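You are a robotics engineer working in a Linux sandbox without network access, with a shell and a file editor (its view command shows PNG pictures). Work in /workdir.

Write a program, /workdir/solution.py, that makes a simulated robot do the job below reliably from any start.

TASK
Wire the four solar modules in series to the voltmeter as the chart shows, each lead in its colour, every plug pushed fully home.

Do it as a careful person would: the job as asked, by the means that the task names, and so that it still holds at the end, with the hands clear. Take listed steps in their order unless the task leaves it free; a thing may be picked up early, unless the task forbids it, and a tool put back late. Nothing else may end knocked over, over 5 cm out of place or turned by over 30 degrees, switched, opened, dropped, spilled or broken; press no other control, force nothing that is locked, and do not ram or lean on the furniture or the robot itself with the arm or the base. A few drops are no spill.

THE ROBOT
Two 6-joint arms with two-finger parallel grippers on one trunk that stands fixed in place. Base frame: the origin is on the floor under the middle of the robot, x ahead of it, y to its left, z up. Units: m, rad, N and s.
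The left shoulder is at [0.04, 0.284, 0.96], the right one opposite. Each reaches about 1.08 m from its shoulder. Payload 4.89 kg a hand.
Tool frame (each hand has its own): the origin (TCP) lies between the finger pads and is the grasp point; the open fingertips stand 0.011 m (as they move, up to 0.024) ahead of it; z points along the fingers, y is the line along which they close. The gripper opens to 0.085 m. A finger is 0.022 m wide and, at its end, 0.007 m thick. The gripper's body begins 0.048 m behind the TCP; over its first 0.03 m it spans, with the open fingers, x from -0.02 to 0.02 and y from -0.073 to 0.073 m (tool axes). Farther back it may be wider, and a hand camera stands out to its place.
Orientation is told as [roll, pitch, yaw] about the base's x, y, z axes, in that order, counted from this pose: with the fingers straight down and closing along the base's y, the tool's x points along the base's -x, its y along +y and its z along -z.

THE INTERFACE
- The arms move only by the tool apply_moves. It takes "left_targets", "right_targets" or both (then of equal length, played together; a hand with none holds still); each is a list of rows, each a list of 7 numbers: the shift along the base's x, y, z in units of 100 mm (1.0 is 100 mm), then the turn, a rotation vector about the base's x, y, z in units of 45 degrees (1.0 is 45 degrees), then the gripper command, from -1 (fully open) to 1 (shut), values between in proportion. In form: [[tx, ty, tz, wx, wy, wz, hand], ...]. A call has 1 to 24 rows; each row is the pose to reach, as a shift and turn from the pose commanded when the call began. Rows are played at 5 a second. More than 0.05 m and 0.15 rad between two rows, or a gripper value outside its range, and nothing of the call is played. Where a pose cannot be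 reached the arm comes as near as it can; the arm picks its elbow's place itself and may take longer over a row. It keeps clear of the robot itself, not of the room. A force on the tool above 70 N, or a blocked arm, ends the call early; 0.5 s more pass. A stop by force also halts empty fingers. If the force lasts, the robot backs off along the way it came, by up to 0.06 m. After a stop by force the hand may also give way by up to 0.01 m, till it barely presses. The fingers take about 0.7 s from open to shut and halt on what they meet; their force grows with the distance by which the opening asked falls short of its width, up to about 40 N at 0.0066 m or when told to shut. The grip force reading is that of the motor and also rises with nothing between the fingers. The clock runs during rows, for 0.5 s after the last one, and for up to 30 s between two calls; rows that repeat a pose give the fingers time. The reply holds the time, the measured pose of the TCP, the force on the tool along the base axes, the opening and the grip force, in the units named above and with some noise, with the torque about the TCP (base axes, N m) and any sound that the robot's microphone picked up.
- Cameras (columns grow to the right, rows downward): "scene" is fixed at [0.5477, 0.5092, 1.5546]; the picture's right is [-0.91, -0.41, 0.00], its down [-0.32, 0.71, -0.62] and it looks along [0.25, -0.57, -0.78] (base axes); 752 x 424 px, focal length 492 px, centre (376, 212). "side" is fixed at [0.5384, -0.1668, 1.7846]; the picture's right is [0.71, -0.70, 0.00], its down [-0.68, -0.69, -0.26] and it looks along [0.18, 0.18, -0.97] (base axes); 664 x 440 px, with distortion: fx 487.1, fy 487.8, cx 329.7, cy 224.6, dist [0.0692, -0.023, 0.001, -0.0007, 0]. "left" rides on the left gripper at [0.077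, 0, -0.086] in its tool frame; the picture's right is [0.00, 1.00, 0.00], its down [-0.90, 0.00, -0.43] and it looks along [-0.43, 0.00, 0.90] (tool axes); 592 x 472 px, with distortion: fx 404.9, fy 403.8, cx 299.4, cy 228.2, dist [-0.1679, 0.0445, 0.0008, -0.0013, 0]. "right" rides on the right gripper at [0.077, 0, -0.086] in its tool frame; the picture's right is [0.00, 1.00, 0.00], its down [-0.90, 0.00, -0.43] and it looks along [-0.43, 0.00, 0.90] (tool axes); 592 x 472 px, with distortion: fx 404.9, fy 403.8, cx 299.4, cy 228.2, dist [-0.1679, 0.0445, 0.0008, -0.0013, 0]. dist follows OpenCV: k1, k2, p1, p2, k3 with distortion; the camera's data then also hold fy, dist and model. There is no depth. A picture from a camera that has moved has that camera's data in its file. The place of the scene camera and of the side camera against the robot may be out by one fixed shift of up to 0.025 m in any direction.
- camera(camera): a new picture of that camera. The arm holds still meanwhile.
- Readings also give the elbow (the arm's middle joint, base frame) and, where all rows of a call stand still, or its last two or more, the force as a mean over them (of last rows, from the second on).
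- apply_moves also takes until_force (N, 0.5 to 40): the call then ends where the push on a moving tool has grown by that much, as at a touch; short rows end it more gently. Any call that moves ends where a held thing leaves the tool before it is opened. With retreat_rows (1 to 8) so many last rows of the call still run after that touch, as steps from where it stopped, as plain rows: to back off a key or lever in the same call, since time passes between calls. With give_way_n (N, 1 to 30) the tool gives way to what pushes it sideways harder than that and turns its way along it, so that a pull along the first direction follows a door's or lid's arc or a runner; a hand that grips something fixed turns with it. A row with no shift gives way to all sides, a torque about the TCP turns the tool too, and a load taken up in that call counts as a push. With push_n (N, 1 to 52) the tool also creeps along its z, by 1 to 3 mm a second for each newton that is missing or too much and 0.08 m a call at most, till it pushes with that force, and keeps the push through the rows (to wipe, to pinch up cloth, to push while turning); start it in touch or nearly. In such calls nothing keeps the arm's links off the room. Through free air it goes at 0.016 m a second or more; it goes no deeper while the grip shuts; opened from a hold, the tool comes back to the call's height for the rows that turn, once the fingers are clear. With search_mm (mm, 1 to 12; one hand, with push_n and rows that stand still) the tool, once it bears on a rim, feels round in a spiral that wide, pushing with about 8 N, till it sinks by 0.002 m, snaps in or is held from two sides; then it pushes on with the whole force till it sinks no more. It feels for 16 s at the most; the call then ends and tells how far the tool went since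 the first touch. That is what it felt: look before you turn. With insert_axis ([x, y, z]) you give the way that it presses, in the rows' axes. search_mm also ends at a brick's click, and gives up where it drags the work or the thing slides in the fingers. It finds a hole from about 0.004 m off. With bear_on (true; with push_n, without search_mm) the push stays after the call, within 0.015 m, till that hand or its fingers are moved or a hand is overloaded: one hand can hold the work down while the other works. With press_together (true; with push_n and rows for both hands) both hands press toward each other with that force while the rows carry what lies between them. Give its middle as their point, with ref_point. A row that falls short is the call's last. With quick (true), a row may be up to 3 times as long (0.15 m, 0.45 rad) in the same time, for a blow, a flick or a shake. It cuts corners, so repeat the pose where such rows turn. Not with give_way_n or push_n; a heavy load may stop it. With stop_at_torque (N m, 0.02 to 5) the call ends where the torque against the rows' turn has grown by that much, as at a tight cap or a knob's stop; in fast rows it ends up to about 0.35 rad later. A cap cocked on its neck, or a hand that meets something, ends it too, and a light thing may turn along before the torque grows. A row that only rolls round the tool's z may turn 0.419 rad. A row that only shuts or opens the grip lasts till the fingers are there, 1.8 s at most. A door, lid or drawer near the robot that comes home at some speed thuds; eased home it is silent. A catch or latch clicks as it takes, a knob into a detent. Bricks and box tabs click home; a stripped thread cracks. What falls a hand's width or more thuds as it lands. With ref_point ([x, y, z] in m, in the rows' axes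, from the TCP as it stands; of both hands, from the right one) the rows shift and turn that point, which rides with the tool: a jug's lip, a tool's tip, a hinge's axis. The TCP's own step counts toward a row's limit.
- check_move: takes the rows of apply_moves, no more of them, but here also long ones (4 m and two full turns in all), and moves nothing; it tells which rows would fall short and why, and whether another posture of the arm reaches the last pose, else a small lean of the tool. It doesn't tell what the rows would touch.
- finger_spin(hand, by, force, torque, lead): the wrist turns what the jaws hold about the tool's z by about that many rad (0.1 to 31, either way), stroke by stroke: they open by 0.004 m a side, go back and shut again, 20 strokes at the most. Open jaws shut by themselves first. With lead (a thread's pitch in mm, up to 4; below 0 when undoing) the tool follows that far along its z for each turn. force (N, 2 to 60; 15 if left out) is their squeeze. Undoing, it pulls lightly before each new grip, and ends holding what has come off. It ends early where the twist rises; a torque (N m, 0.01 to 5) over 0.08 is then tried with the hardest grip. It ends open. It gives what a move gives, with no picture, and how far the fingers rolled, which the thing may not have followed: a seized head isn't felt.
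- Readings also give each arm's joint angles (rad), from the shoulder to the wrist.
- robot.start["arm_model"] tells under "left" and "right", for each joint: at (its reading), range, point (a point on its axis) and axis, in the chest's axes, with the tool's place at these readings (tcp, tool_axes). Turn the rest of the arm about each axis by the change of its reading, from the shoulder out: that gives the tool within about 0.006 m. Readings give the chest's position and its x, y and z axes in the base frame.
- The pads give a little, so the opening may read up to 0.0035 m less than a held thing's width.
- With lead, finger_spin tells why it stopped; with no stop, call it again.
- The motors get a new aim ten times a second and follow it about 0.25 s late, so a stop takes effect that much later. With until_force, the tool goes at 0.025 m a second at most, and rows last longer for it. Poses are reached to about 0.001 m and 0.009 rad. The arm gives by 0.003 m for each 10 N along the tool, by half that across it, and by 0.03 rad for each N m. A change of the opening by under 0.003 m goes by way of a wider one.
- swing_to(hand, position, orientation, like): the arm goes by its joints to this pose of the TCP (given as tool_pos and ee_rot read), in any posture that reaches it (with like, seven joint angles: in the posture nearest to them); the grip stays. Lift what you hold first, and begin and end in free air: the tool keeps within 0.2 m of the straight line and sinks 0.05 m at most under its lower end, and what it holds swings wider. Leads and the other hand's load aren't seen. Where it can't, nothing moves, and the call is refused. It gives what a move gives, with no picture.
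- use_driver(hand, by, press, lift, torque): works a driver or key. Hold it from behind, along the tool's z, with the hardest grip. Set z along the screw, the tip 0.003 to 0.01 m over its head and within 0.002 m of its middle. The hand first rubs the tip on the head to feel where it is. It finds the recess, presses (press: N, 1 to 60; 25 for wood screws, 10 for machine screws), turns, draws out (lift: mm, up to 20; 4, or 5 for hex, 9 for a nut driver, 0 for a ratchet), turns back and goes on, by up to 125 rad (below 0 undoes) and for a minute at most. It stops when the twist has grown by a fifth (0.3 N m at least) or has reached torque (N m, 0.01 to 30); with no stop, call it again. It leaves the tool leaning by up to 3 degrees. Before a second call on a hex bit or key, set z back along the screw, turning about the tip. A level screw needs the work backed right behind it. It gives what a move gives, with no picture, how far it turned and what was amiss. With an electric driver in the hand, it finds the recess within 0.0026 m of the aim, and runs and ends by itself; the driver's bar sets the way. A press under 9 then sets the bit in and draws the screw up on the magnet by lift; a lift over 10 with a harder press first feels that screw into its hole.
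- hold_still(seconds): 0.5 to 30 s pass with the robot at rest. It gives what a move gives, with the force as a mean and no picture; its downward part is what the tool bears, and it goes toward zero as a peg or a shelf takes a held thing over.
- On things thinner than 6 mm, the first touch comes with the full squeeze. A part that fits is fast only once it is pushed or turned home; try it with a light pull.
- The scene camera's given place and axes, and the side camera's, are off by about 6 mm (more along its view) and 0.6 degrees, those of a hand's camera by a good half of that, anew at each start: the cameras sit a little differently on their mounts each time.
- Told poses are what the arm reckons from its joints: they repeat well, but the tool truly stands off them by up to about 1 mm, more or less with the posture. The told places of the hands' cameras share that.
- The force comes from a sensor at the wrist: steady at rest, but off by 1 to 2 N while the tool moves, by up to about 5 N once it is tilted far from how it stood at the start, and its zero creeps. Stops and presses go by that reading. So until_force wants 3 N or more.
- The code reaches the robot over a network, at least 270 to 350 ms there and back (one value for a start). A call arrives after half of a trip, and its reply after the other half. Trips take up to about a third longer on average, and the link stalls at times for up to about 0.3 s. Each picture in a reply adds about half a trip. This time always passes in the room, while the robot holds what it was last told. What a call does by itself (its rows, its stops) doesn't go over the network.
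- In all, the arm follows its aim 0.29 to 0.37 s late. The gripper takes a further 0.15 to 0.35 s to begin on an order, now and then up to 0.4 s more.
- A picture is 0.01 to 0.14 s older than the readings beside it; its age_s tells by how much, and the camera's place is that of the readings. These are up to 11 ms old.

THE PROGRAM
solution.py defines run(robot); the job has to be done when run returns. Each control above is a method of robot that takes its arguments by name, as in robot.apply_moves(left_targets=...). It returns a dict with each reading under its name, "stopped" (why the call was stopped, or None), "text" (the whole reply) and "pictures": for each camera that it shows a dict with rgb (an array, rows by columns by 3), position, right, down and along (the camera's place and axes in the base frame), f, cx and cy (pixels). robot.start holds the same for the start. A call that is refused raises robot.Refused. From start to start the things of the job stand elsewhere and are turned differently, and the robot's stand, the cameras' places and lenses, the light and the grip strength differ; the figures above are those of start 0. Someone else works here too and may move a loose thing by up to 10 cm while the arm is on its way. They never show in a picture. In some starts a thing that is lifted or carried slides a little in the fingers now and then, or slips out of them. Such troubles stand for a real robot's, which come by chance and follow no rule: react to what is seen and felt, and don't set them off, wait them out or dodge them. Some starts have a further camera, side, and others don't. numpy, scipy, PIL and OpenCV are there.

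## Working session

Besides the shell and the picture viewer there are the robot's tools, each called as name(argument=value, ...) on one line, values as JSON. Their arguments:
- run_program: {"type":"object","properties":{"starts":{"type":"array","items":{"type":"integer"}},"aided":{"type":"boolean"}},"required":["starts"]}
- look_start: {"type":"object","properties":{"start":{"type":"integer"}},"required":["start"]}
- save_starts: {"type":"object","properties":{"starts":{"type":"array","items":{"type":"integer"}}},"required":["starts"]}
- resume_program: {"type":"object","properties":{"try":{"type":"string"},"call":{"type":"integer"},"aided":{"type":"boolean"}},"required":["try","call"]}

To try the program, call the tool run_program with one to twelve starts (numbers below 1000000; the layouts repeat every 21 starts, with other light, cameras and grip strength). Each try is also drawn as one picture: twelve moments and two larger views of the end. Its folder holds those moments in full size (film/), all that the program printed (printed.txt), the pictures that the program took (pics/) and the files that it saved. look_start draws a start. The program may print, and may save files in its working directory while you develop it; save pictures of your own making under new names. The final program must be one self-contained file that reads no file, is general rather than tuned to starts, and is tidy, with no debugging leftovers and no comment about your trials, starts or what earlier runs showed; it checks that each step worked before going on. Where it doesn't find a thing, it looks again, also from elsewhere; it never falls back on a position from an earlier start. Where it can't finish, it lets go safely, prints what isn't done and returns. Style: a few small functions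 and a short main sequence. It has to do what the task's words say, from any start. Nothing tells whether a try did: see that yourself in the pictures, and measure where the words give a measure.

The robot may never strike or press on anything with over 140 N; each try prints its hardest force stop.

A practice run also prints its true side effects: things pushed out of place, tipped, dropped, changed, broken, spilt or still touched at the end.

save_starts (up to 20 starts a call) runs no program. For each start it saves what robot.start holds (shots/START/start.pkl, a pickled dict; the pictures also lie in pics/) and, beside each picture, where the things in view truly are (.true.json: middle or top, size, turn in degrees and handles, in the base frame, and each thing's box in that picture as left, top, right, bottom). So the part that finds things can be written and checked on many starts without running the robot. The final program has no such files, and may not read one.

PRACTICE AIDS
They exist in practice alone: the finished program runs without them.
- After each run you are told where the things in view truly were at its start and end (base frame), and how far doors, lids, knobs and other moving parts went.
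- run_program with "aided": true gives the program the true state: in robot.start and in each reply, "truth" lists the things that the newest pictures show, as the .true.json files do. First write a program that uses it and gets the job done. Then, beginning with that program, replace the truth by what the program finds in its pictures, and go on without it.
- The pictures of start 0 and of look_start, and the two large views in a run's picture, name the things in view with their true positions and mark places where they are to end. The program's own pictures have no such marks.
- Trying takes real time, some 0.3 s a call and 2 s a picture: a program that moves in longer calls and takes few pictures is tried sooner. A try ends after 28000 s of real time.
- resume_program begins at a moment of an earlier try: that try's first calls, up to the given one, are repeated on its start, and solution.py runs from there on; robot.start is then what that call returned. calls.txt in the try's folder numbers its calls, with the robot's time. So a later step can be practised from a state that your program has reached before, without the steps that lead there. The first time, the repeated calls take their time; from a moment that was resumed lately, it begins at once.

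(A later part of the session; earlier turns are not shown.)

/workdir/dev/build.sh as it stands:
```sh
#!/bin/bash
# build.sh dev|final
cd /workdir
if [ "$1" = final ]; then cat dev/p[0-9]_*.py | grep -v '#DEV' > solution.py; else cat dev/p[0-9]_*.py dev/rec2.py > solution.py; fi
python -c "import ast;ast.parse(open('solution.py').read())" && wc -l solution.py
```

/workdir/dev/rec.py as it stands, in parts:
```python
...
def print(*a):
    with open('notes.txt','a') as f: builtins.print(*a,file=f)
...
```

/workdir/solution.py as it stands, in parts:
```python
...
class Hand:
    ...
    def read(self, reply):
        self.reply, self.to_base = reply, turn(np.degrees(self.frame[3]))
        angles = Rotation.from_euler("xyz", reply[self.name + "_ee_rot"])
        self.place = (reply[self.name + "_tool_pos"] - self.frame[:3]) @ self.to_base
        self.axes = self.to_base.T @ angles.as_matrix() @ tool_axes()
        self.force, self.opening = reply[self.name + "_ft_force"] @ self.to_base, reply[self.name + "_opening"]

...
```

```bash
cd /workdir && cat dev/p6_act.py dev/rec2.py
```

```text
@dataclass
class Grip:
    """A way to take a plug: the tool's pose, and how far along from it the fingers come down."""
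    plug: Plug
    place: np.ndarray
    axes: np.ndarray
    on_wire: bool = False
    landing: float = 0.0
    cost: float = 0.0

    @property
    def ahead(self):
        return np.cross(self.axes[:, 1], UP)

    @property
    def tips(self):
        return self.place + FINGERTIP * self.axes[:, 2]


def fingers_at(tips, yaw, tilt, clearance):
    """The tool's pose with the fingertips there, but at least that far off the table."""
    axes = tool_axes(np.clip(yaw, -140, 140), tilt)
    return np.append(tips[:2], max(tips[2], clearance + 11 * MM * np.sin(np.radians(tilt)))) - FINGERTIP * axes[:, 2], axes


def body_pose(plug, tilt=TILT):
    return fingers_at(plug.place, plug.yaw, np.clip(tilt + plug.pitch, 5, STEEP_TILT), 4.2 * MM)


def socket_pose(socket):
    return body_pose(seated_plug(None, socket))


def settled(plug):
    """The plug lying level on the table, unless it is seen well above it."""
    if plug.place[2] > 2 * HALF_WIDTH:
        return plug
    return replace(plug, axes=turn(plug.yaw), place=np.append(plug.place[:2], HALF_WIDTH))


def hindrance(grip, things):
    """How much lies where the fingers come down; infinite if the hand would meet the rail."""
    x, y, z = ((things - grip.tips) @ np.c_[grip.ahead, grip.axes[:, 1], UP] / MM).T
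    near = np.clip([(z + 4.5) / 6, (24 - np.abs(y)) / 5, (19 - np.abs(x - grip.landing / MM + z / 3)) / 5], 0, 1)
    corners = grip.place + HAND @ grip.axes.T + max(grip.landing * grip.ahead[0], 0) * IN
    return np.inf if at_rail(corners, 6 * MM).any() else near.prod(0).sum()


def choose_grip(hands, plug, leads, failures):
    """The best way to take the plug: by its body, sliding along it to push other wires off, or else by its wire."""
    if plug.socket:
        return Grip(plug, *body_pose(plug))
    grips = []
    if abs(plug.yaw) < 140 and abs(plug.pitch) < 35 and plug.place[2] > -4 * MM:
        for landing, tilt in itertools.product(np.arange(-60, 60, 5) * MM, (TILT, STEEP_TILT)):
            grips.append(Grip(settled(plug), *body_pose(settled(plug), tilt), landing=landing))
            grips[-1].cost = hindrance(grips[-1], things_round(plug, leads)) + 33 * abs(landing) + (landing > 0) + 3 * (tilt > TILT)
    for k in range(3, min(len(plug.wire) - 2, 40)):
        point, way, chord = plug.wire[k], plug.wire[k - 2] - plug.wire[k + 2], plug.place - plug.wire[k]
        if point[2] > -3 * MM and 12 * MM < np.linalg.norm(way[:2]) < 20 * MM:
            towed = Plug(plug.colour, np.append(plug.place[:2], max(point[2], 2 * MM) + 4 * MM), turn(heading(chord)))
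            grips.append(Grip(towed, *fingers_at(point - 5 * MM * UP, heading(way), TILT, -MM), on_wire=True))
            grips[-1].cost = 2 * hindrance(grips[-1], things_round(plug, leads, k + 18)) + 5 + k / 4
    for grip in grips:
        grip.cost += 0 if min(hand.stretch(grip.place, grip.axes) for hand in hands) <= 1 else np.inf
        grip.cost += 4 * sum(np.linalg.norm(grip.place - place) < 15 * MM for place in failures)
    return min((grip for grip in grips if grip.cost < np.inf), key=lambda grip: grip.cost, default=None)


def let_go(hand):
    hand.grip(NARROW)
    back = hand.place - 0.06 * hand.axes[:, 2]
    hand.move((back, hand.axes), (back + 0.08 * UP, hand.axes))


def holding(hand):
    return hand.gap == 0 and hand.opening > 1.2 * MM


def look_closely(hand, grip):
    """The grip set right by a picture from just above it, or None if the plug is no longer there."""
    tag("hover") #DEV
    view = hand.look()
    plug = fit_plug([view], grip.plug, doubt=(3, 4, 0.1, 0.1, 0.1, 8))
    depth, seen = view.inside(plug.colour, plug.along(np.arange(-20, 13, 2) * MM))
    note("  hover", show(plug), round(np.mean(seen & (depth < MM)), 2)) #DEV
    if np.mean(seen & (depth < MM)) > 0.3:
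        return None
    swing = turn(plug.yaw - grip.plug.yaw)
    return replace(grip, plug=plug, place=plug.place + swing @ (grip.place - grip.plug.place), axes=swing @ grip.axes)


def pick(hand, grip, things):
    """Grips the plug and lifts it; gives the plug in the tool's frame, or None if the hand hasn't got it."""
    hand.gap = NARROW
    if not hand.move((grip.place + 0.16 * UP, grip.axes), (grip.place + 0.08 * UP, grip.axes)):
        return None
    if not (grip.on_wire or grip.plug.socket):
        grip = look_closely(hand, grip)
    if not grip:
        return None
    plug, axes, landing = grip.plug, grip.axes, grip.place + grip.landing * grip.ahead
    hand.move((landing - 0.07 * axes[:, 2], axes), (landing, axes), (grip.place, axes), step=0.01, until_force=7)
    if np.linalg.norm(hand.place - grip.place) < 4 * MM:
        hand.grip(0)
    note("  grip", hand.opening, ((hand.place - grip.place) / MM).round(1), hand.force.round(1)) #DEV
    if not (holding(hand) and (hand.opening < 6 * MM if grip.on_wire else 11 * MM < hand.opening < 15 * MM)):
        tag("badgrip"); hand.look() #DEV
        return None
    held = Plug(plug.colour, (plug.place - hand.place) @ hand.axes * [1, grip.on_wire, 1], axes.T @ turn(plug.yaw, plug.pitch))
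    over_pin = np.abs((things - plug.along(25 * MM)) @ plug.axes - 0.03 * UP) < [12 * MM, 7 * MM, 0.03]
    if plug.socket or grip.landing < 0 or over_pin.all(1).any():
        note("  draw back") #DEV
        hand.move((hand.place - 0.03 * grip.ahead, axes), step=0.005)
    elif grip.on_wire:
        hand.move((hand.place + 6 * MM * UP, axes))
    x, _, z = hand.place + hand.axes @ held.place
    raised = hand.place + (CARRY_HEIGHT - z) * UP
    hand.move((raised, axes), (raised - max(x + 0.06, 0) * IN, axes), until_force=TUG)
    return held


def pose_for(held, place):
    """The tool's pose that has the held plug at this place, pointing at the sockets."""
    return place - held.axes.T @ held.place, held.axes.T


def lay_down(hand, held, spot):
    """Takes the held plug to the spot, or as far as its wire lets it, and sets it down."""
    hand.move(pose_for(held, np.append(spot[:2], CARRY_HEIGHT)), until_force=TUG)
    if holding(hand):
        hand.move((hand.place - ((hand.place + hand.axes @ held.place)[2] - HALF_WIDTH - MM) * UP, hand.axes), until_force=6)


def push_home(hand, held, socket):
    """Pushes the plug in until it snaps, with a new grip if it jams; if it won't go, draws it out and gives False."""
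    def depth():
        return (hand.place + hand.axes @ held.along(TIP))[0]

    hand.heard = ""
    if not hand.move(pose_for(held, SOCKETS[socket] + (7 * MM - TIP) * IN), step=0.0015, until_force=8) and holding(hand):
        note("  touched", round(depth() / MM, 1), hand.force.round(1)) #DEV
        hand.play([hand.row()], push_n=15, search_mm=7, insert_axis=(hand.to_base @ IN).tolist(),
                  ref_point=(hand.to_base @ hand.axes @ held.along(TIP)).tolist())
    for attempt in range(4):
        if depth() < 4 * MM or not holding(hand):
            break
        if attempt:
            plug = Plug(held.colour, SOCKETS[socket] + (min(depth(), 16 * MM) - TIP) * IN, np.eye(3))
            place, axes = body_pose(plug)
            hand.grip(0.018)
            hand.move((place - 2 * MM * IN, axes), step=0.003)
            hand.grip(0)
            held.place, held.axes = (plug.place - hand.place) @ axes, axes.T
        hand.move((hand.place + (30 * MM - depth()) * IN, hand.axes), step=0.0015, until_force=float(np.clip(24 + hand.force[0], 3, 24)))
        note("  push", np.round([depth() / MM, attempt], 1), hand.force.round(1), "snap" in hand.heard) #DEV
        if hand.heard.rfind("snap") > hand.heard.rfind("pop"):
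            return True
    hand.move((hand.place - (depth() + 22 * MM) * IN, hand.axes), (hand.place + [-0.06, 0, 0.026], hand.axes), step=0.01)
    return False


def insert(hand, held, socket):
    before = SOCKETS[socket] - TIP * IN
    way = np.append(before[:2] - [0.04, 0], CARRY_HEIGHT), before - 22 * MM * IN, before - 10 * MM * IN
    arrived = hand.move(*(pose_for(held, place) for place in way), until_force=TUG)
    tag("aim"); hand.look(); note("  aim", hand.opening, hand.force.round(1), check(hand, held)) #DEV
    return arrived and holding(hand) and push_home(hand, held, socket)


def handle(hands, leads, job, grip):
    """Takes the plug to its socket, or else to a free spot; gives it as it should be now, or None if it wasn't got."""
    able = [hand for hand in hands if hand.stretch(grip.place, grip.axes) <= 1]
    hand = min(able, key=lambda hand: max(hand.stretch(grip.place, grip.axes), hand.stretch(*socket_pose(job.socket))))
    direct = job.action == "insert" and not grip.on_wire and hand.stretch(*socket_pose(job.socket)) <= 1
    if not direct:
        hand = min(able, key=lambda hand: free_spot(hand, hands, job, leads)[1])
    note("  way in", round(grip.landing / MM), hand.name, "WIRE" if grip.on_wire else "", round(grip.cost, 1)) #DEV
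    held, moved = pick(hand, grip, things_round(job.plug, leads)), None
    if held and holding(hand) and direct and insert(hand, held, job.socket):
        moved = seated_plug(held.colour, job.socket)
    elif held:
        if holding(hand):
            lay_down(hand, held, free_spot(hand, hands, job, leads)[0])
        moved = Plug(held.colour, np.append((hand.place + hand.axes @ held.place)[:2], HALF_WIDTH), np.eye(3))
        note("  left at", show(moved), hand.opening) #DEV
    let_go(hand)
    return moved


def wire_up(hands, leads):
    """Looks and moves one plug, over and over; leads is kept as it was last seen."""
    known, failures, moved = [], [], True
    for step in range(MAX_STEPS + 1):
        tag("survey") #DEV
        leads[:] = survey(hands, known, thorough=not moved)
        known = leads + [lead for lead in known if all(lead[0].colour != other[0].colour for other in leads)]
        job = next_job(assign(leads))
        audit(step, hands, leads, job) #DEV
        grip = job and choose_grip(hands, job.plug, leads, failures)
        if not job or not (grip or moved) or step == MAX_STEPS:
            return
        moved = grip and handle(hands, leads, job, grip)
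        if moved:
            known = [(moved, mate_of(job.plug, leads)) if job.plug in lead else lead for lead in known]
        elif grip:
            failures.append(grip.place)


def run(robot):
    hands, leads = [Hand(robot, "left", 1), Hand(robot, "right", -1)], []
    try:
        if find_rail(hands):
            wire_up(hands, leads)
    except robot.Refused as refusal:
        print("A move was refused:", refusal)
        for hand in hands:
            let_go(hand)
    done = [{plug.socket for plug in lead if plug.home} for lead in leads]
    for link, colour in CHART.items():
        if set(link) not in done:
            print(f"Not done: the {colour} lead from {link[0]} to {link[1]}.")

import pickle, time, traceback
_R=None; _T0=time.time()
def note(*a):
    with open('notes.txt','a') as f: print(*a,file=f)
def tag(t): _R.tag=t
def show(p): return '%s %s yaw %.0f pitch %.0f %s'%(p.colour,(p.place*1000).round(1).tolist(),p.yaw,p.pitch,(p.socket,p.home) if p.socket else '')
def _truth(es,hand):
    origin=np.array([0.8968,round((hand.frame[1]+0.03)/0.05)*0.05-0.03,0.74]); leads={}
    for e in es:
        key=None
        for t in e['truth'] or []:
            if t['name'].endswith('lead'): key=(t['name'].split()[0],tuple(t['centre'])); key=next((k for k in leads if k[0]==key[0] and np.linalg.norm(np.subtract(k[1],key[1]))<0.004),key); leads.setdefault(key,[])
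            elif t['name'].endswith('plug') and key and t['name'].startswith(key[0]):
                if all(np.linalg.norm(np.subtract(t['centre'],q['centre']))>0.005 for v in leads.values() for q in v): leads[key].append(t)
    out=[]
    for i,(k,v) in enumerate(leads.items()):
        for t in v:
            R=turn(t['yaw']+90,t['tilt']-90); c=np.array(t['centre']); c[2]=np.mean(t['foot_top_z']+[c[2]])
            out.append(Plug(k[0],c-0.004*R[:,0]-origin,R)); out[-1].lead=i
    return out
def check(hand,held):
    T=_truth(_R.log[-1:],hand); p=hand.place+hand.axes@held.place
    if not T: return ''
    t=min(T,key=lambda t:np.linalg.norm(t.place-p)); return 'true-off %s tip %s yaw %.0f pitch %.0f'%(((t.place-p)*1000).round(1),((t.along(TIP)-p-TIP*IN)*1000).round(1),t.yaw,t.pitch)
def audit(step,hands,found,job):
    plug=job and job.plug
    T=_truth(_R.log[-6:],hands[0])
    for lead in found if T else []:
        ts=[min(T,key=lambda t:np.linalg.norm(t.place-p.place)) for p in lead]
        for p,t in zip(lead,ts):
            if np.linalg.norm(t.along(0.004)-p.along(0.004))>0.008 or abs(t.axes[:,0]@p.axes[:,0])<0.95 or (p.home and t.place[0]-p.place[0]<-0.0015): note('  !!WRONG',show(p),'true',show(t))
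        if ts[0].lead!=ts[1].lead: note('  !!PAIR',*map(show,lead))
    note('STEP',step,'call',_R.n,'real',round(time.time()-_T0),plug and show(plug),'->',job and job.socket,{'lay aside':'ASIDE','draw out':'ASIDE DRAW'}.get(job and job.action,''), '| true '+show(min(T,key=lambda t:np.linalg.norm(t.place-plug.place))) if T and plug else '')
    _R.log[-1]['leads']=[[vars(p) for p in l] for l in found]
class Recorder:
    def __init__(s, robot):
        s.r=robot; s.start=robot.start; s.Refused=robot.Refused; s.log=[]; s.last={k:v for k,v in robot.start.items() if k not in('pictures','text','arm_model')}; s.tag='cal'; s.n=0
    def camera(s, camera):
        rep=s.r.camera(camera=camera); s.n+=1
        pic=dict(rep['pictures'][camera]); pic['rgb']=cv2.imencode('.png',pic['rgb'])[1]
        s.log.append(dict(tag=s.tag,cam=camera,pic=pic,truth=rep.get('truth'),state=s.last,call=s.n)); return rep
    def __getattr__(s,name):
        def f(**kw):
            rep=getattr(s.r,name)(**kw); s.n+=1
            if 't' in rep: s.last={k:v for k,v in rep.items() if k not in('pictures','text','truth')}
            extra=[l for l in rep['text'].split('\n') if not l.startswith(('right_','chest','left_','left joints','right joints','t:','head pan','stops so'))]
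            if extra and not ('snap' in rep['text'] and 'until_force' in kw and 'left the' not in rep['text']): note('   [call %d t=%s]'%(s.n,rep.get('t')),extra)
            return rep
        return f
_run=run
def run(robot):
    global _R
    _R=Recorder(robot)
    try: _run(_R)
    except Exception: note(traceback.format_exc()); print(traceback.format_exc()[-400:])
    finally: pickle.dump(_R.log,open('log.pkl','wb'))
```

```bash
cd /workdir && dev/build.sh dev && ls runs | tail -3
```

```text
870 solution.py
011_start1064
011_start1066
011_start1068
```

run_program(starts=[1066,2116,2114,2102,2104,2106,2117,2119,2108,2101])

```text
start 1066: the program ran to its end; ended at 818 s after 283 calls; force stops 0; side effects: none; picture: runs/012_start1066/film.png
truly, at the start (base frame, m): red lead middle [0.603, 0.157, 0.742]; red plug middle [0.714, 0.219, 0.746], turned -79.0 degrees; red plug middle [0.729, 0.141, 0.746], turned -79.0 degrees; yellow lead middle [0.716, 0.192, 0.748]; yellow plug middle [0.841, 0.209, 0.746], turned -101.0 degrees; yellow plug middle [0.825, 0.131, 0.746], turned -101.0 degrees; yellow lead middle [0.726, 0.062, 0.743]; yellow plug middle [0.85, 0.095, 0.746], turned -94.0 degrees; yellow plug middle [0.845, 0.015, 0.746], turned -94.0 degrees; yellow lead middle [0.683, -0.104, 0.743]; yellow plug middle [0.806, -0.138, 0.746], turned -124.0 degrees; yellow plug middle [0.762, -0.205, 0.746], turned -124.0 degrees; black lead middle [0.673, -0.272, 0.743]; black plug middle [0.8, -0.261, 0.746], turned -104.0 degrees; black plug middle [0.781, -0.339, 0.746], turned -104.0 degrees
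truly, at the end (base frame, m): red lead middle [0.829, 0.105, 0.772]; red plug middle [0.886, 0.0, 0.782], turned -90.0 degrees; red plug middle [0.886, 0.254, 0.782], turned -90.0 degrees; yellow lead middle [0.787, 0.117, 0.763]; yellow plug middle [0.886, 0.194, 0.782], turned -90.0 degrees; yellow plug middle [0.886, 0.127, 0.782], turned -90.0 degrees; yellow lead middle [0.774, -0.031, 0.761]; yellow plug middle [0.886, 0.067, 0.782], turned -90.0 degrees; yellow plug middle [0.886, -0.127, 0.782], turned -90.0 degrees; yellow lead middle [0.775, -0.188, 0.761]; yellow plug middle [0.886, -0.187, 0.782], turned -90.0 degrees; yellow plug middle [0.886, -0.254, 0.782], turned -90.0 degrees; black lead middle [0.793, -0.191, 0.769]; black plug middle [0.886, -0.314, 0.782], turned -90.0 degrees; black plug middle [0.886, -0.06, 0.782], turned -90.0 degrees

start 2116: the program ran to its end; ended at 858 s after 283 calls; force stops 0; side effects: none; picture: runs/012_start2116/film.png
truly, at the start (base frame, m): red lead middle [0.603, 0.157, 0.742]; red plug middle [0.714, 0.219, 0.746], turned -79.0 degrees; red plug middle [0.729, 0.141, 0.746], turned -79.0 degrees; yellow lead middle [0.716, 0.193, 0.748]; yellow plug middle [0.841, 0.209, 0.746], turned -101.0 degrees; yellow plug middle [0.825, 0.131, 0.746], turned -101.0 degrees; yellow lead middle [0.726, 0.063, 0.743]; yellow plug middle [0.85, 0.095, 0.746], turned -94.0 degrees; yellow plug middle [0.845, 0.015, 0.746], turned -94.0 degrees; yellow lead middle [0.683, -0.104, 0.743]; yellow plug middle [0.806, -0.138, 0.746], turned -124.0 degrees; yellow plug middle [0.762, -0.204, 0.746], turned -124.0 degrees; black lead middle [0.673, -0.271, 0.743]; black plug middle [0.8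, -0.261, 0.746], turned -104.0 degrees; black plug middle [0.781, -0.339, 0.746], turned -104.0 degrees
truly, at the end (base frame, m): red lead middle [0.833, 0.105, 0.772]; red plug middle [0.886, 0.0, 0.782], turned -90.0 degrees; red plug middle [0.886, 0.254, 0.782], turned -90.0 degrees; yellow lead middle [0.79, 0.114, 0.765]; yellow plug middle [0.886, 0.194, 0.782], turned -90.0 degrees; yellow plug middle [0.886, 0.127, 0.782], turned -90.0 degrees; yellow lead middle [0.775, -0.032, 0.759]; yellow plug middle [0.886, 0.067, 0.782], turned -90.0 degrees; yellow plug middle [0.886, -0.127, 0.782], turned -90.0 degrees; yellow lead middle [0.778, -0.181, 0.762]; yellow plug middle [0.886, -0.187, 0.782], turned -90.0 degrees; yellow plug middle [0.886, -0.254, 0.782], turned -90.0 degrees; black lead middle [0.8, -0.189, 0.767]; black plug middle [0.886, -0.314, 0.782], turned -90.0 degrees; black plug middle [0.886, -0.06, 0.782], turned -90.0 degrees

start 2114: the program ran to its end; ended at 783 s after 263 calls; force stops 0; side effects: none; picture: runs/012_start2114/film.png
truly, at the start (base frame, m): red lead middle [0.652, 0.332, 0.743]; red plug middle [0.775, 0.364, 0.746], turned -94.0 degrees; red plug middle [0.77, 0.284, 0.746], turned -94.0 degrees; yellow lead middle [0.622, 0.041, 0.744]; yellow plug middle [0.745, 0.081, 0.746], turned -91.0 degrees; yellow plug middle [0.742, 0.003, 0.747], turned -88.0 degrees; yellow lead middle [0.698, 0.098, 0.743]; yellow plug middle [0.815, 0.16, 0.746], turned -80.0 degrees; yellow plug middle [0.819, 0.081, 0.746], turned -78.0 degrees; yellow lead middle [0.716, 0.009, 0.744]; yellow plug middle [0.839, -0.017, 0.746], turned -117.0 degrees; yellow plug middle [0.803, -0.086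, 0.746], turned -121.0 degrees; black lead middle [0.675, -0.348, 0.743]; black plug middle [0.774, -0.268, 0.746], turned -69.0 degrees; black plug middle [0.802, -0.342, 0.746], turned -69.0 degrees
truly, at the end (base frame, m): red lead middle [0.794, 0.176, 0.771]; red plug middle [0.886, 0.05, 0.782], turned -90.0 degrees; red plug middle [0.886, 0.304, 0.782], turned -90.0 degrees; yellow lead middle [0.776, 0.031, 0.76]; yellow plug middle [0.886, 0.117, 0.782], turned -90.0 degrees; yellow plug middle [0.886, -0.077, 0.782], turned -90.0 degrees; yellow lead middle [0.783, 0.163, 0.762]; yellow plug middle [0.886, 0.244, 0.782], turned -90.0 degrees; yellow plug middle [0.886, 0.177, 0.782], turned -90.0 degrees; yellow lead middle [0.774, -0.141, 0.761]; yellow plug middle [0.886, -0.137, 0.782], turned -90.0 degrees; yellow plug middle [0.886, -0.204, 0.782], turned -90.0 degrees; black lead middle [0.792, -0.141, 0.771]; black plug middle [0.886, -0.264, 0.782], turned -90.0 degrees; black plug middle [0.886, -0.01, 0.782], turned -90.0 degrees

start 2102: the program ran to its end; ended at 774 s after 263 calls; force stops 0; side effects: none; picture: runs/012_start2102/film.png
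truly, at the start (base frame, m): red lead middle [0.574, 0.175, 0.738]; red plug middle [0.694, 0.216, 0.746], turned -89.0 degrees; red plug middle [0.695, 0.136, 0.747], turned -90.0 degrees; yellow lead middle [0.702, 0.112, 0.743]; yellow plug middle [0.823, 0.137, 0.746], turned -93.0 degrees; yellow plug middle [0.819, 0.057, 0.746], turned -93.0 degrees; yellow lead middle [0.671, -0.081, 0.743]; yellow plug middle [0.779, -0.014, 0.746], turned -76.0 degrees; yellow plug middle [0.798, -0.091, 0.746], turned -79.0 degrees; yellow lead middle [0.67, -0.153, 0.744]; yellow plug middle [0.798, -0.14, 0.746], turned -99.0 degrees; yellow plug middle [0.779, -0.219, 0.746], turned -104.0 degrees; black lead middle [0.592, -0.319, 0.741]; black plug middle [0.711, -0.273, 0.746], turned -87.0 degrees; black plug middle [0.715, -0.352, 0.746], turned -87.0 degrees
truly, at the end (base frame, m): red lead middle [0.793, 0.126, 0.771]; red plug middle [0.886, 0.0, 0.782], turned -90.0 degrees; red plug middle [0.886, 0.254, 0.782], turned -90.0 degrees; yellow lead middle [0.769, 0.169, 0.762]; yellow plug middle [0.886, 0.194, 0.782], turned -90.0 degrees; yellow plug middle [0.886, 0.127, 0.782], turned -90.0 degrees; yellow lead middle [0.777, -0.043, 0.761]; yellow plug middle [0.886, 0.067, 0.782], turned -90.0 degrees; yellow plug middle [0.886, -0.127, 0.782], turned -90.0 degrees; yellow lead middle [0.781, -0.178, 0.763]; yellow plug middle [0.886, -0.187, 0.782], turned -90.0 degrees; yellow plug middle [0.886, -0.254, 0.782], turned -90.0 degrees; black lead middle [0.792, -0.187, 0.771]; black plug middle [0.886, -0.314, 0.782], turned -90.0 degrees; black plug middle [0.886, -0.06, 0.782], turned -90.0 degrees

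start 2104: the program ran to its end; ended at 782 s after 264 calls; force stops 0; side effects: none; picture: runs/012_start2104/film.png
truly, at the start (base frame, m): red lead middle [0.599, 0.258, 0.742]; red plug middle [0.723, 0.288, 0.746], turned -95.0 degrees; red plug middle [0.716, 0.208, 0.746], turned -95.0 degrees; yellow lead middle [0.696, 0.1, 0.743]; yellow plug middle [0.823, 0.121, 0.746], turned -99.0 degrees; yellow plug middle [0.81, 0.042, 0.746], turned -99.0 degrees; yellow lead middle [0.718, -0.144, 0.743]; yellow plug middle [0.84, -0.106, 0.746], turned -92.0 degrees; yellow plug middle [0.839, -0.186, 0.746], turned -91.0 degrees; yellow lead middle [0.625, -0.149, 0.743]; yellow plug middle [0.749, -0.117, 0.747], turned -92.0 degrees; yellow plug middle [0.744, -0.195, 0.746], turned -93.0 degrees; black lead middle [0.671, -0.262, 0.743]; black plug middle [0.795, -0.294, 0.746], turned -123.0 degrees; black plug middle [0.752, -0.362, 0.746], turned -123.0 degrees
truly, at the end (base frame, m): red lead middle [0.789, 0.12, 0.766]; red plug middle [0.886, 0.0, 0.782], turned -90.0 degrees; red plug middle [0.886, 0.253, 0.782], turned -90.0 degrees; yellow lead middle [0.785, 0.126, 0.76]; yellow plug middle [0.886, 0.194, 0.782], turned -90.0 degrees; yellow plug middle [0.886, 0.127, 0.782], turned -90.0 degrees; yellow lead middle [0.798, -0.049, 0.765]; yellow plug middle [0.886, -0.127, 0.782], turned -90.0 degrees; yellow plug middle [0.886, 0.066, 0.782], turned -89.0 degrees; yellow lead middle [0.792, -0.166, 0.765]; yellow plug middle [0.886, -0.187, 0.782], turned -90.0 degrees; yellow plug middle [0.886, -0.254, 0.782], turned -90.0 degrees; black lead middle [0.795, -0.184, 0.772]; black plug middle [0.886, -0.314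, 0.782], turned -90.0 degrees; black plug middle [0.886, -0.06, 0.782], turned -90.0 degrees

start 2106: the program ran to its end; ended at 762 s after 263 calls; force stops 0; side effects: none; picture: runs/012_start2106/film.png
truly, at the start (base frame, m): red lead middle [0.665, 0.188, 0.743]; red plug middle [0.785, 0.232, 0.746], turned -88.0 degrees; red plug middle [0.787, 0.152, 0.746], turned -88.0 degrees; yellow lead middle [0.625, -0.07, 0.743]; yellow plug middle [0.735, -0.005, 0.746], turned -78.0 degrees; yellow plug middle [0.752, -0.083, 0.746], turned -78.0 degrees; yellow lead middle [0.708, -0.172, 0.743]; yellow plug middle [0.842, -0.151, 0.746], turned -101.0 degrees; yellow plug middle [0.812, -0.233, 0.746], turned -91.0 degrees; yellow lead middle [0.723, -0.243, 0.744]; yellow plug middle [0.841, -0.194, 0.746], turned -86.0 degrees; yellow plug middle [0.847, -0.273, 0.746], turned -86.0 degrees; black lead middle [0.715, -0.43, 0.743]; black plug middle [0.828, -0.37, 0.746], turned -80.0 degrees; black plug middle [0.841, -0.449, 0.746], turned -80.0 degrees
truly, at the end (base frame, m): red lead middle [0.796, 0.081, 0.77]; red plug middle [0.886, -0.05, 0.782], turned -90.0 degrees; red plug middle [0.886, 0.204, 0.782], turned -90.0 degrees; yellow lead middle [0.774, 0.077, 0.762]; yellow plug middle [0.886, 0.144, 0.782], turned -90.0 degrees; yellow plug middle [0.886, 0.076, 0.782], turned -90.0 degrees; yellow lead middle [0.798, -0.098, 0.764]; yellow plug middle [0.886, -0.177, 0.782], turned -90.0 degrees; yellow plug middle [0.886, 0.017, 0.782], turned -90.0 degrees; yellow lead middle [0.794, -0.214, 0.765]; yellow plug middle [0.886, -0.237, 0.782], turned -90.0 degrees; yellow plug middle [0.886, -0.304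, 0.782], turned -90.0 degrees; black lead middle [0.794, -0.239, 0.77]; black plug middle [0.886, -0.364, 0.782], turned -90.0 degrees; black plug middle [0.886, -0.11, 0.782], turned -90.0 degrees

start 2117: the program ran to its end; ended at 710 s after 245 calls; force stops 0; side effects: none; picture: runs/012_start2117/film.png
truly, at the start (base frame, m): red lead middle [0.728, 0.208, 0.743]; red plug middle [0.822, 0.294, 0.746], turned -66.0 degrees; red plug middle [0.855, 0.221, 0.746], turned -66.0 degrees; yellow lead middle [0.695, 0.053, 0.743]; yellow plug middle [0.781, 0.149, 0.746], turned -57.0 degrees; yellow plug middle [0.819, 0.079, 0.746], turned -62.0 degrees; yellow lead middle [0.671, -0.069, 0.743]; yellow plug middle [0.792, -0.018, 0.746], turned -82.0 degrees; yellow plug middle [0.791, -0.095, 0.746], turned -88.0 degrees; yellow lead middle [0.684, -0.204, 0.743]; yellow plug middle [0.795, -0.14, 0.746], turned -78.0 degrees; yellow plug middle [0.811, -0.218, 0.746], turned -78.0 degrees; black lead middle [0.754, -0.447, 0.743]; black plug middle [0.835, -0.348, 0.746], turned -57.0 degrees; black plug middle [0.878, -0.415, 0.746], turned -57.0 degrees
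truly, at the end (base frame, m): red lead middle [0.797, 0.132, 0.769]; red plug middle [0.886, 0.0, 0.782], turned -90.0 degrees; red plug middle [0.886, 0.254, 0.782], turned -90.0 degrees; yellow lead middle [0.774, 0.129, 0.762]; yellow plug middle [0.886, 0.194, 0.782], turned -90.0 degrees; yellow plug middle [0.886, 0.127, 0.782], turned -90.0 degrees; yellow lead middle [0.775, -0.03, 0.76]; yellow plug middle [0.886, 0.067, 0.782], turned -90.0 degrees; yellow plug middle [0.886, -0.127, 0.782], turned -90.0 degrees; yellow lead middle [0.774, -0.189, 0.761]; yellow plug middle [0.886, -0.187, 0.782], turned -90.0 degrees; yellow plug middle [0.886, -0.254, 0.782], turned -90.0 degrees; black lead middle [0.795, -0.192, 0.769]; black plug middle [0.886, -0.314, 0.782], turned -90.0 degrees; black plug middle [0.886, -0.06, 0.782], turned -90.0 degrees

start 2119: the program ran to its end; ended at 793 s after 263 calls; force stops 0; side effects: none; picture: runs/012_start2119/film.png
truly, at the start (base frame, m): red lead middle [0.757, 0.373, 0.743]; red plug middle [0.883, 0.355, 0.746], turned -116.0 degrees; red plug middle [0.847, 0.284, 0.746], turned -116.0 degrees; yellow lead middle [0.727, 0.235, 0.743]; yellow plug middle [0.854, 0.218, 0.746], turned -116.0 degrees; yellow plug middle [0.819, 0.146, 0.746], turned -116.0 degrees; yellow lead middle [0.723, 0.041, 0.743]; yellow plug middle [0.838, 0.097, 0.746], turned -82.0 degrees; yellow plug middle [0.848, 0.018, 0.746], turned -82.0 degrees; yellow lead middle [0.638, -0.046, 0.743]; yellow plug middle [0.765, -0.035, 0.746], turned -103.0 degrees; yellow plug middle [0.747, -0.113, 0.746], turned -103.0 degrees; black lead middle [0.687, -0.305, 0.743]; black plug middle [0.807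, -0.261, 0.746], turned -88.0 degrees; black plug middle [0.809, -0.341, 0.746], turned -88.0 degrees
truly, at the end (base frame, m): red lead middle [0.792, 0.127, 0.77]; red plug middle [0.886, 0.0, 0.782], turned -90.0 degrees; red plug middle [0.886, 0.254, 0.782], turned -90.0 degrees; yellow lead middle [0.768, 0.154, 0.759]; yellow plug middle [0.886, 0.194, 0.782], turned -90.0 degrees; yellow plug middle [0.886, 0.127, 0.782], turned -90.0 degrees; yellow lead middle [0.774, -0.03, 0.761]; yellow plug middle [0.886, 0.067, 0.782], turned -90.0 degrees; yellow plug middle [0.886, -0.127, 0.782], turned -90.0 degrees; yellow lead middle [0.772, -0.194, 0.761]; yellow plug middle [0.886, -0.187, 0.782], turned -90.0 degrees; yellow plug middle [0.886, -0.254, 0.782], turned -90.0 degrees; black lead middle [0.792, -0.192, 0.771]; black plug middle [0.886, -0.314, 0.782], turned -90.0 degrees; black plug middle [0.886, -0.06, 0.782], turned -90.0 degrees

start 2108: the program ran to its end; ended at 637 s after 227 calls; force stops 0; side effects: none; picture: runs/012_start2108/film.png
truly, at the start (base frame, m): red lead middle [0.73, 0.266, 0.743]; red plug middle [0.818, 0.358, 0.746], turned -62.0 degrees; red plug middle [0.856, 0.288, 0.746], turned -62.0 degrees; yellow lead middle [0.635, 0.044, 0.743]; yellow plug middle [0.762, 0.048, 0.746], turned -106.0 degrees; yellow plug middle [0.74, -0.029, 0.746], turned -107.0 degrees; yellow lead middle [0.734, 0.05, 0.743]; yellow plug middle [0.859, 0.076, 0.746], turned -96.0 degrees; yellow plug middle [0.851, -0.003, 0.746], turned -96.0 degrees; yellow lead middle [0.7, -0.171, 0.743]; yellow plug middle [0.814, -0.113, 0.746], turned -81.0 degrees; yellow plug middle [0.826, -0.192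, 0.746], turned -81.0 degrees; black lead middle [0.737, -0.336, 0.743]; black plug middle [0.862, -0.309, 0.746], turned -96.0 degrees; black plug middle [0.853, -0.389, 0.746], turned -96.0 degrees
truly, at the end (base frame, m): red lead middle [0.795, 0.132, 0.77]; red plug middle [0.886, 0.0, 0.782], turned -90.0 degrees; red plug middle [0.886, 0.254, 0.782], turned -90.0 degrees; yellow lead middle [0.774, -0.03, 0.761]; yellow plug middle [0.886, 0.067, 0.782], turned -90.0 degrees; yellow plug middle [0.886, -0.127, 0.782], turned -90.0 degrees; yellow lead middle [0.773, 0.13, 0.761]; yellow plug middle [0.886, 0.194, 0.782], turned -90.0 degrees; yellow plug middle [0.886, 0.127, 0.782], turned -90.0 degrees; yellow lead middle [0.773, -0.192, 0.761]; yellow plug middle [0.886, -0.187, 0.782], turned -90.0 degrees; yellow plug middle [0.886, -0.254, 0.782], turned -90.0 degrees; black lead middle [0.793, -0.192, 0.77]; black plug middle [0.886, -0.314, 0.782], turned -90.0 degrees; black plug middle [0.886, -0.06, 0.782], turned -90.0 degrees

start 2101: the program ran to its end; ended at 704 s after 245 calls; force stops 0; side effects: none; picture: runs/012_start2101/film.png
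truly, at the start (base frame, m): red lead middle [0.626, 0.115, 0.743]; red plug middle [0.728, 0.194, 0.746], turned -71.0 degrees; red plug middle [0.752, 0.117, 0.747], turned -70.0 degrees; yellow lead middle [0.741, 0.114, 0.743]; yellow plug middle [0.856, 0.169, 0.746], turned -83.0 degrees; yellow plug middle [0.866, 0.089, 0.746], turned -83.0 degrees; yellow lead middle [0.698, -0.024, 0.743]; yellow plug middle [0.825, -0.024, 0.746], turned -109.0 degrees; yellow plug middle [0.8, -0.1, 0.746], turned -109.0 degrees; yellow lead middle [0.674, -0.172, 0.743]; yellow plug middle [0.802, -0.171, 0.746], turned -108.0 degrees; yellow plug middle [0.777, -0.248, 0.746], turned -108.0 degrees; black lead middle [0.676, -0.361, 0.743]; black plug middle [0.79, -0.303, 0.746], turned -81.0 degrees; black plug middle [0.802, -0.382, 0.746], turned -81.0 degrees
truly, at the end (base frame, m): red lead middle [0.79, 0.122, 0.766]; red plug middle [0.886, 0.0, 0.782], turned -90.0 degrees; red plug middle [0.886, 0.253, 0.782], turned -90.0 degrees; yellow lead middle [0.783, 0.124, 0.763]; yellow plug middle [0.886, 0.194, 0.782], turned -90.0 degrees; yellow plug middle [0.886, 0.127, 0.782], turned -90.0 degrees; yellow lead middle [0.774, -0.031, 0.761]; yellow plug middle [0.886, 0.067, 0.782], turned -90.0 degrees; yellow plug middle [0.886, -0.127, 0.782], turned -90.0 degrees; yellow lead middle [0.771, -0.198, 0.76]; yellow plug middle [0.886, -0.187, 0.782], turned -90.0 degrees; yellow plug middle [0.886, -0.254, 0.782], turned -90.0 degrees; black lead middle [0.79, -0.191, 0.776]; black plug middle [0.886, -0.314, 0.782], turned -90.0 degrees; black plug middle [0.886, -0.06, 0.782], turned -90.0 degrees
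```

```bash
cd /workdir && cat runs/012*/printed.txt | head; python tmp/brief.py 012_start1066 012_start2116 012_start2114 012_start2102 012_start2104 012_start2106 012_start2117 012_start2119 012_start2108 012_start2101 | cut -c1-170 | head -150
```

```text
== 012_start1066
STEP 0 call 27 red [-186, 249, 6] yaw 11 pitch 1  -> V+ ASIDE  
      left at red [-169.4, 349.3, 6.5] yaw 0 pitch 0 0.0127
STEP 2 call 65 black [-119, -307, 4] yaw -14 pitch -1  -> V- ASIDE  
      left at black [-125.7, -350.1, 6.5] yaw 0 pitch 0 0.0127
STEP 4 call 103 yellow [-51, 125, 7] yaw -4 pitch -1  -> 2- ASIDE  
      left at yellow [-95.2, 90.7, 6.5] yaw 0 pitch 0 0.0127
STEP 6 call 141 yellow [-65, 257, 6] yaw -55 pitch -0  -> 1-   
      way in -30 left 1.0 
      draw back
STEP 9 call 202 yellow [-93, 91, 6] yaw -5 pitch -2  -> 2-   
      way in 15 left 1.5
STEP 11 call 242 red [-166, 292, 6] yaw 94 pitch -2  -> V+   
      aim 0.0137 [0.8 0.4 1.4] 
      [call 250 t=728.3] ["stopped in row 11 (left hand): touch] 
      touched -0.1 [-0.4 0.2 1.5] 
      [call 251 t=734.3] ['the left tool went since the first touch: [0.0176, 0.0017, -0.0002]', 'heard: snap', 'stopped in row 1 (left hand): it sank and bears again, or
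      [call 252 t=736.6] ["stopped in row 7 (left hand): touch]
   plain 1:1+ 3:4- 5:2+ 7:4+ 8:3- 10:3+ 12:V- 13:None
== 012_start2116
STEP 0 call 27 red [-186, 249, 6] yaw 11 pitch 2  -> V+ ASIDE  
      left at red [-170.2, 349.1, 6.5] yaw 0 pitch 0 0.0128
STEP 2 call 65 black [-119, -307, 4] yaw -13 pitch -2  -> V- ASIDE  
      left at black [-124.6, -349.8, 6.5] yaw 0 pitch 0 0.0128
STEP 4 call 103 yellow [-51, 125, 7] yaw -4 pitch 0  -> 2- ASIDE  
      left at yellow [-109.9, 89.5, 6.5] yaw 0 pitch 0 0.0128
STEP 6 call 141 yellow [-68, 255, 7] yaw -55 pitch -2  -> 1-   
      way in -30 left 1.0 
      draw back
STEP 9 call 202 yellow [-109, 89, 6] yaw -1 pitch -2  -> 2-   
      way in -40 left 1.3 
      draw back
   plain 1:1+ 3:4- 5:2+ 7:4+ 8:3- 10:3+ 11:V+ 12:V- 13:None
== 012_start2114
STEP 4 call 107 yellow [-110, -83, 6] yaw -61 pitch -1  -> 4+ ASIDE DRAW  
      left at yellow [-219.7, -479.9, 6.5] yaw 0 pitch 0 0.0133
STEP 5 call 125 yellow [-165, -204, 7] yaw -63 pitch -7  -> 3+ ASIDE  
      left at yellow [-94.5, -69.8, 6.5] yaw 0 pitch 0 0.0127
   plain 0:1+ 1:4- 2:1- 3:2+ 6:3- 7:4+ 8:2- 9:3+ 10:V+ 11:V- 12:None
== 012_start2102
STEP 0 call 27 red [-207, 246, 7] yaw 1 pitch 1  -> V+ ASIDE  
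      left at red [-170.0, 350.2, 6.5] yaw 0 pitch 0 0.0128
STEP 2 call 65 black [-185, -321, 4] yaw 4 pitch 1  -> V- ASIDE  
      left at black [-169.9, -350.0, 6.5] yaw 0 pitch 0 0.0128
   plain 1:1+ 3:4- 4:1- 5:2+ 6:4+ 7:3- 8:3+ 9:2- 10:V+ 11:V- 12:None
== 012_start2104
STEP 0 call 27 red [-177, 319, 5] yaw -5 pitch 1  -> V+ ASIDE  
      left at red [-169.7, 350.3, 6.5] yaw 0 pitch 0 0.0129
STEP 5 call 125 yellow [-60, -155, 5] yaw -0 pitch -0  -> 3+ ASIDE  
      left at yellow [-79.6, -20.1, 6.5] yaw 0 pitch 0 0.0129
STEP 7 call 163 yellow [-141, -96, 6] yaw 11 pitch -5  -> 3-   
      way in 25 right 3.0
STEP 8 call 183 yellow [-57, -72, 6] yaw 10 pitch 0  -> 3+   
      way in 25 right 1.8
STEP 9 call 203 yellow [-234, -1, 6] yaw 131 pitch -0  -> 2-   
      way in -40 left 1.3 
      draw back
   plain 1:1+ 2:4- 3:1- 4:2+ 6:4+ 10:V+ 11:V- 12:None
== 012_start2106
STEP 0 call 27 red [-116, 312, 5] yaw 2 pitch -0  -> V+ ASIDE  
      left at red [-109.8, 350.5, 6.5] yaw 0 pitch 0 0.0128
STEP 5 call 125 yellow [-89, -152, 6] yaw -1 pitch -1  -> 3+ ASIDE  
      left at yellow [-94.8, -9.9, 6.5] yaw 0 pitch 0 0.0128
   plain 1:1+ 2:4- 3:1- 4:2+ 6:4+ 7:3- 8:3+ 9:2- 10:V+ 11:V- 12:None
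== 012_start2117
STEP 0 call 27 red [-78, 323, 4] yaw 25 pitch -5  -> V+ ASIDE  
      left at red [-79.2, 349.8, 6.5] yaw 0 pitch 0 0.0132
   plain 1:1+ 2:4- 3:1- 4:2+ 5:4+ 6:3- 7:3+ 8:2- 9:V+ 10:V- 11:None
== 012_start2119
STEP 1 call 47 black [-91, -311, 4] yaw 1 pitch -4  -> V- ASIDE  
      left at black [-94.1, -349.7, 6.5] yaw 0 pitch 0 0.0127
STEP 3 call 85 yellow [-63, 126, 7] yaw 7 pitch -2  -> 2- ASIDE  
      left at yellow [-94.7, 89.6, 6.5] yaw 0 pitch 0 0.0127
   plain 0:1+ 2:4- 4:1- 5:2+ 6:4+ 7:3- 8:2- 9:3+ 10:V+ 11:V- 12:None
== 012_start2108
   plain 0:1+ 1:4- 2:1- 3:2+ 4:4+ 5:3- 6:2- 7:3+ 8:V+ 9:V- 10:None
== 012_start2101
STEP 0 call 27 red [-172, 222, 6] yaw 20 pitch 0  -> V+ ASIDE  
      left at red [-170.4, 349.9, 6.5] yaw 0 pitch 0 0.0129
   plain 1:1+ 2:4- 3:2+ 4:1- 5:3- 6:4+ 7:3+ 8:2- 9:V+ 10:V- 11:None
```

View /workdir/runs/012_start2116/film.png

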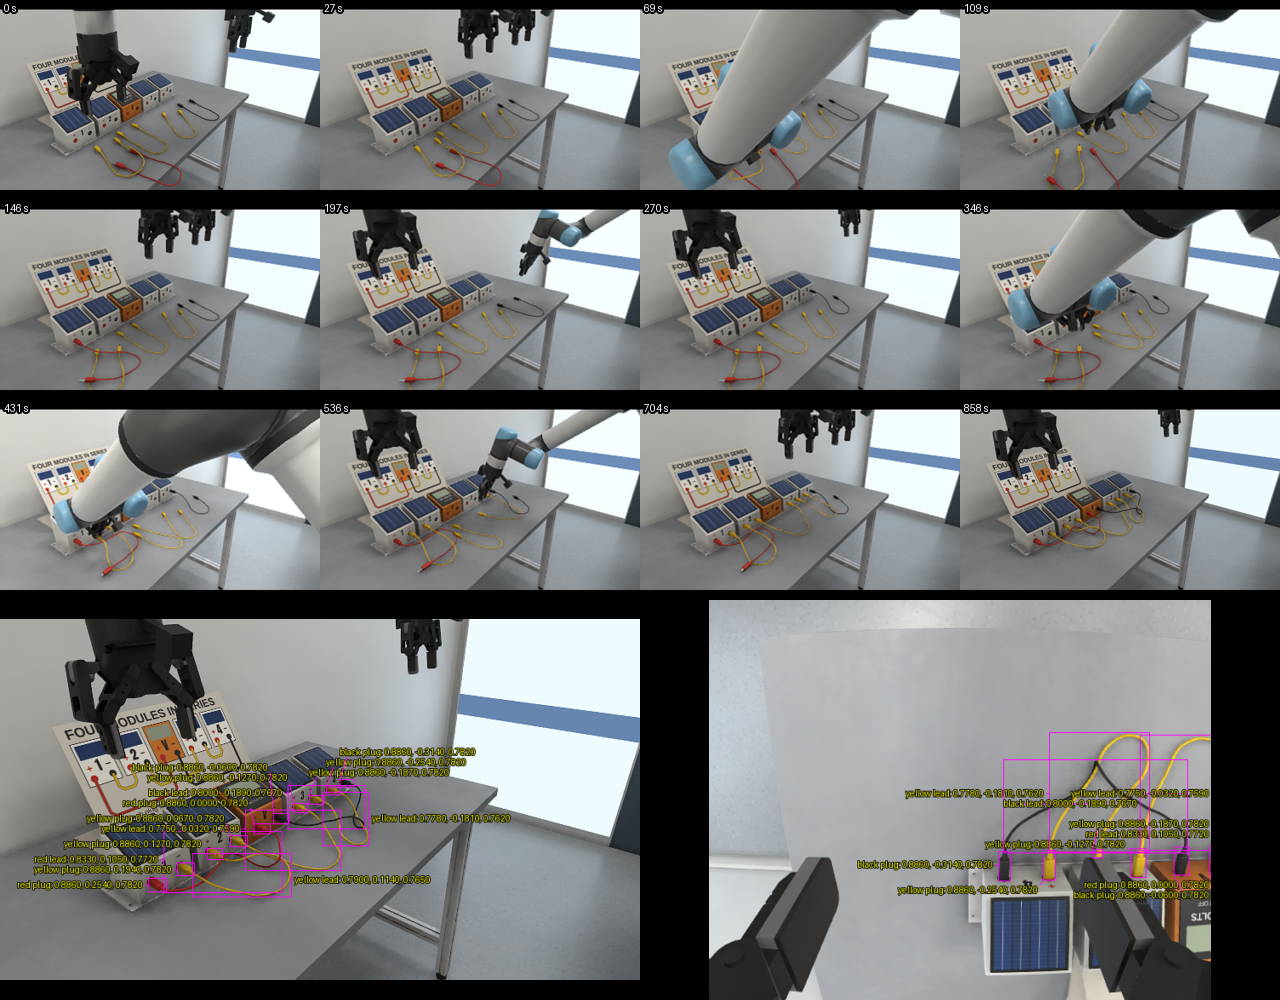

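```bash
cd /workdir && mkdir -p bak && cp -r dev bak/dev_012 && dev/build.sh final && awk 'length>120{print FILENAME":"FNR": "length": "$0}' dev/p[0-9]_*.py | grep -v '#DEV'; python -m pyflakes solution.py 2>&1 | head; grep -nE 'note\(|tag\(|audit|check\(|show\(|scores =|\.rest' solution.py; python - <<'E'
import ast
t=ast.parse(open('/workdir/solution.py').read())
print(sorted(((n.end_lineno-n.lineno+1,n.name) for n in ast.walk(t) if isinstance(n,ast.FunctionDef)),reverse=True)[:12])
E
cat dev/ed.py
```

```text
795 solution.py
dev/p1_base.py:39: 123: HAND = np.array([[x * a, y * b, z] for x, y, z in [(11, 21, 24), (12, 23, -6), (14, 36, -21), (20, 62, -48), (38, 70, -96)]
dev/p3_see.py:33: 124:     inner = np.array([[x, 0, 6] for x in (-9, -4.5, 0, 4.5, 9)] + [[-19, 0, 3.5], [-23, 0, 2.7], [-28, 0, 1.5], [-33, 0, 0]]
dev/p3_see.py:47: 122:     ring = corners[cv2.convexHull(np.float32(view.project(plug.place + corners @ plug.axes.T)), returnPoints=False)[:, 0]]
dev/p3_see.py:51: 124:     points, wanted = np.vstack([rim, np.outer([-20, -22, -24], IN) * MM]), np.r_[np.full(len(rim), 2.2), 3.3, 3.0, 2.6] * MM
dev/p3_see.py:61: 124:         return replace(plug, place=plug.place + plug.axes @ x[:3], axes=plug.axes @ Rotation.from_rotvec(x[3:]).as_matrix())
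dev/p3_see.py:73: 128:         x = least_squares(misfit, x, args=([outline(view, moved(x)) for view in views], softness), x_scale=doubt, max_nfev=20).x
dev/p4_trace.py:91: 124:             found[colour] = found[colour] or find_leads(views, colour, [lead for lead in known if lead[0].colour == colour])
dev/p5_plan.py:31: 121:         goals.update(min(choices, key=lambda choice: sum(map(effort, choice, choice.values())) + 0.05 * tangled(choice)))
dev/p5_plan.py:76: 131:         points += [wire] + [end.place + grid(range(-20, 30, 5), [-5, 5], [5]) * MM @ end.axes.T for end in lead if end is not plug]
dev/p5_plan.py:90: 123:     cost += sum(3 * under(stage, spots, 0.062) for stage in itertools.takewhile(lambda stage: socket not in stage, STAGES))
dev/p6_act.py:23: 123:     return np.append(tips[:2], max(tips[2], clearance + 11 * MM * np.sin(np.radians(tilt)))) - FINGERTIP * axes[:, 2], axes
dev/p6_act.py:57: 132:             grips[-1].cost = hindrance(grips[-1], things_round(plug, leads)) + 33 * abs(landing) + (landing > 0) + 3 * (tilt > TILT)
dev/p6_act.py:110: 127:     held = Plug(plug.colour, (plug.place - hand.place) @ hand.axes * [1, grip.on_wire, 1], axes.T @ turn(plug.yaw, plug.pitch))
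dev/p6_act.py:132: 125:         hand.move((hand.place - ((hand.place + hand.axes @ held.place)[2] - HALF_WIDTH - MM) * UP, hand.axes), until_force=6)
dev/p6_act.py:141: 122:     if not hand.move(pose_for(held, SOCKETS[socket] + (7 * MM - TIP) * IN), step=0.0015, until_force=8) and holding(hand):
dev/p6_act.py:155: 137:         hand.move((hand.place + (30 * MM - depth()) * IN, hand.axes), step=0.0015, until_force=float(np.clip(24 + hand.force[0], 3, 24)))
dev/p6_act.py:159: 121:     hand.move((hand.place - (depth() + 22 * MM) * IN, hand.axes), (hand.place + [-0.06, 0, 0.026], hand.axes), step=0.01)
python3.13: No module named pyflakes
385:        scores = [plug_misfit(views, colour, plug.place[None], plug.axes[None]).item() for plug in fits]
[(25, 'pick'), (24, 'push_home'), (24, 'find_plugs'), (22, 'trace'), (22, 'find_rail'), (19, 'fit_plug'), (19, 'find_disc'), (19, 'choose_grip'), (16, 'pair_up'), (16, 'next_job'), (16, 'handle'), (15, 'wire_up')]
import glob
def sub(old,new,count=1):
    hits=[f for f in glob.glob('/workdir/dev/p[0-9]_*.py')+['/workdir/dev/rec2.py'] if old in open(f).read()]
    assert len(hits)==1 and open(hits[0]).read().count(old)==count,(hits,old)
    s=open(hits[0]).read(); open(hits[0],'w').write(s.replace(old,new))
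def func(name,new):
    """replace a top-level def"""
    import re
    hits=[f for f in glob.glob('/workdir/dev/p[0-9]_*.py') if re.search(r'^def %s\('%name,open(f).read(),re.M)]
    assert len(hits)==1,(name,hits)
    s=open(hits[0]).read(); a=re.search(r'^def %s\('%name,s,re.M).start(); m=re.search(r'^(def|class|@)',s[a+4:],re.M); b=a+4+m.start() if m else len(s)
    open(hits[0],'w').write(s[:a]+(new.strip('\n')+('\n' if name=='run' else '\n\n\n') if new else '')+s[b:])
```

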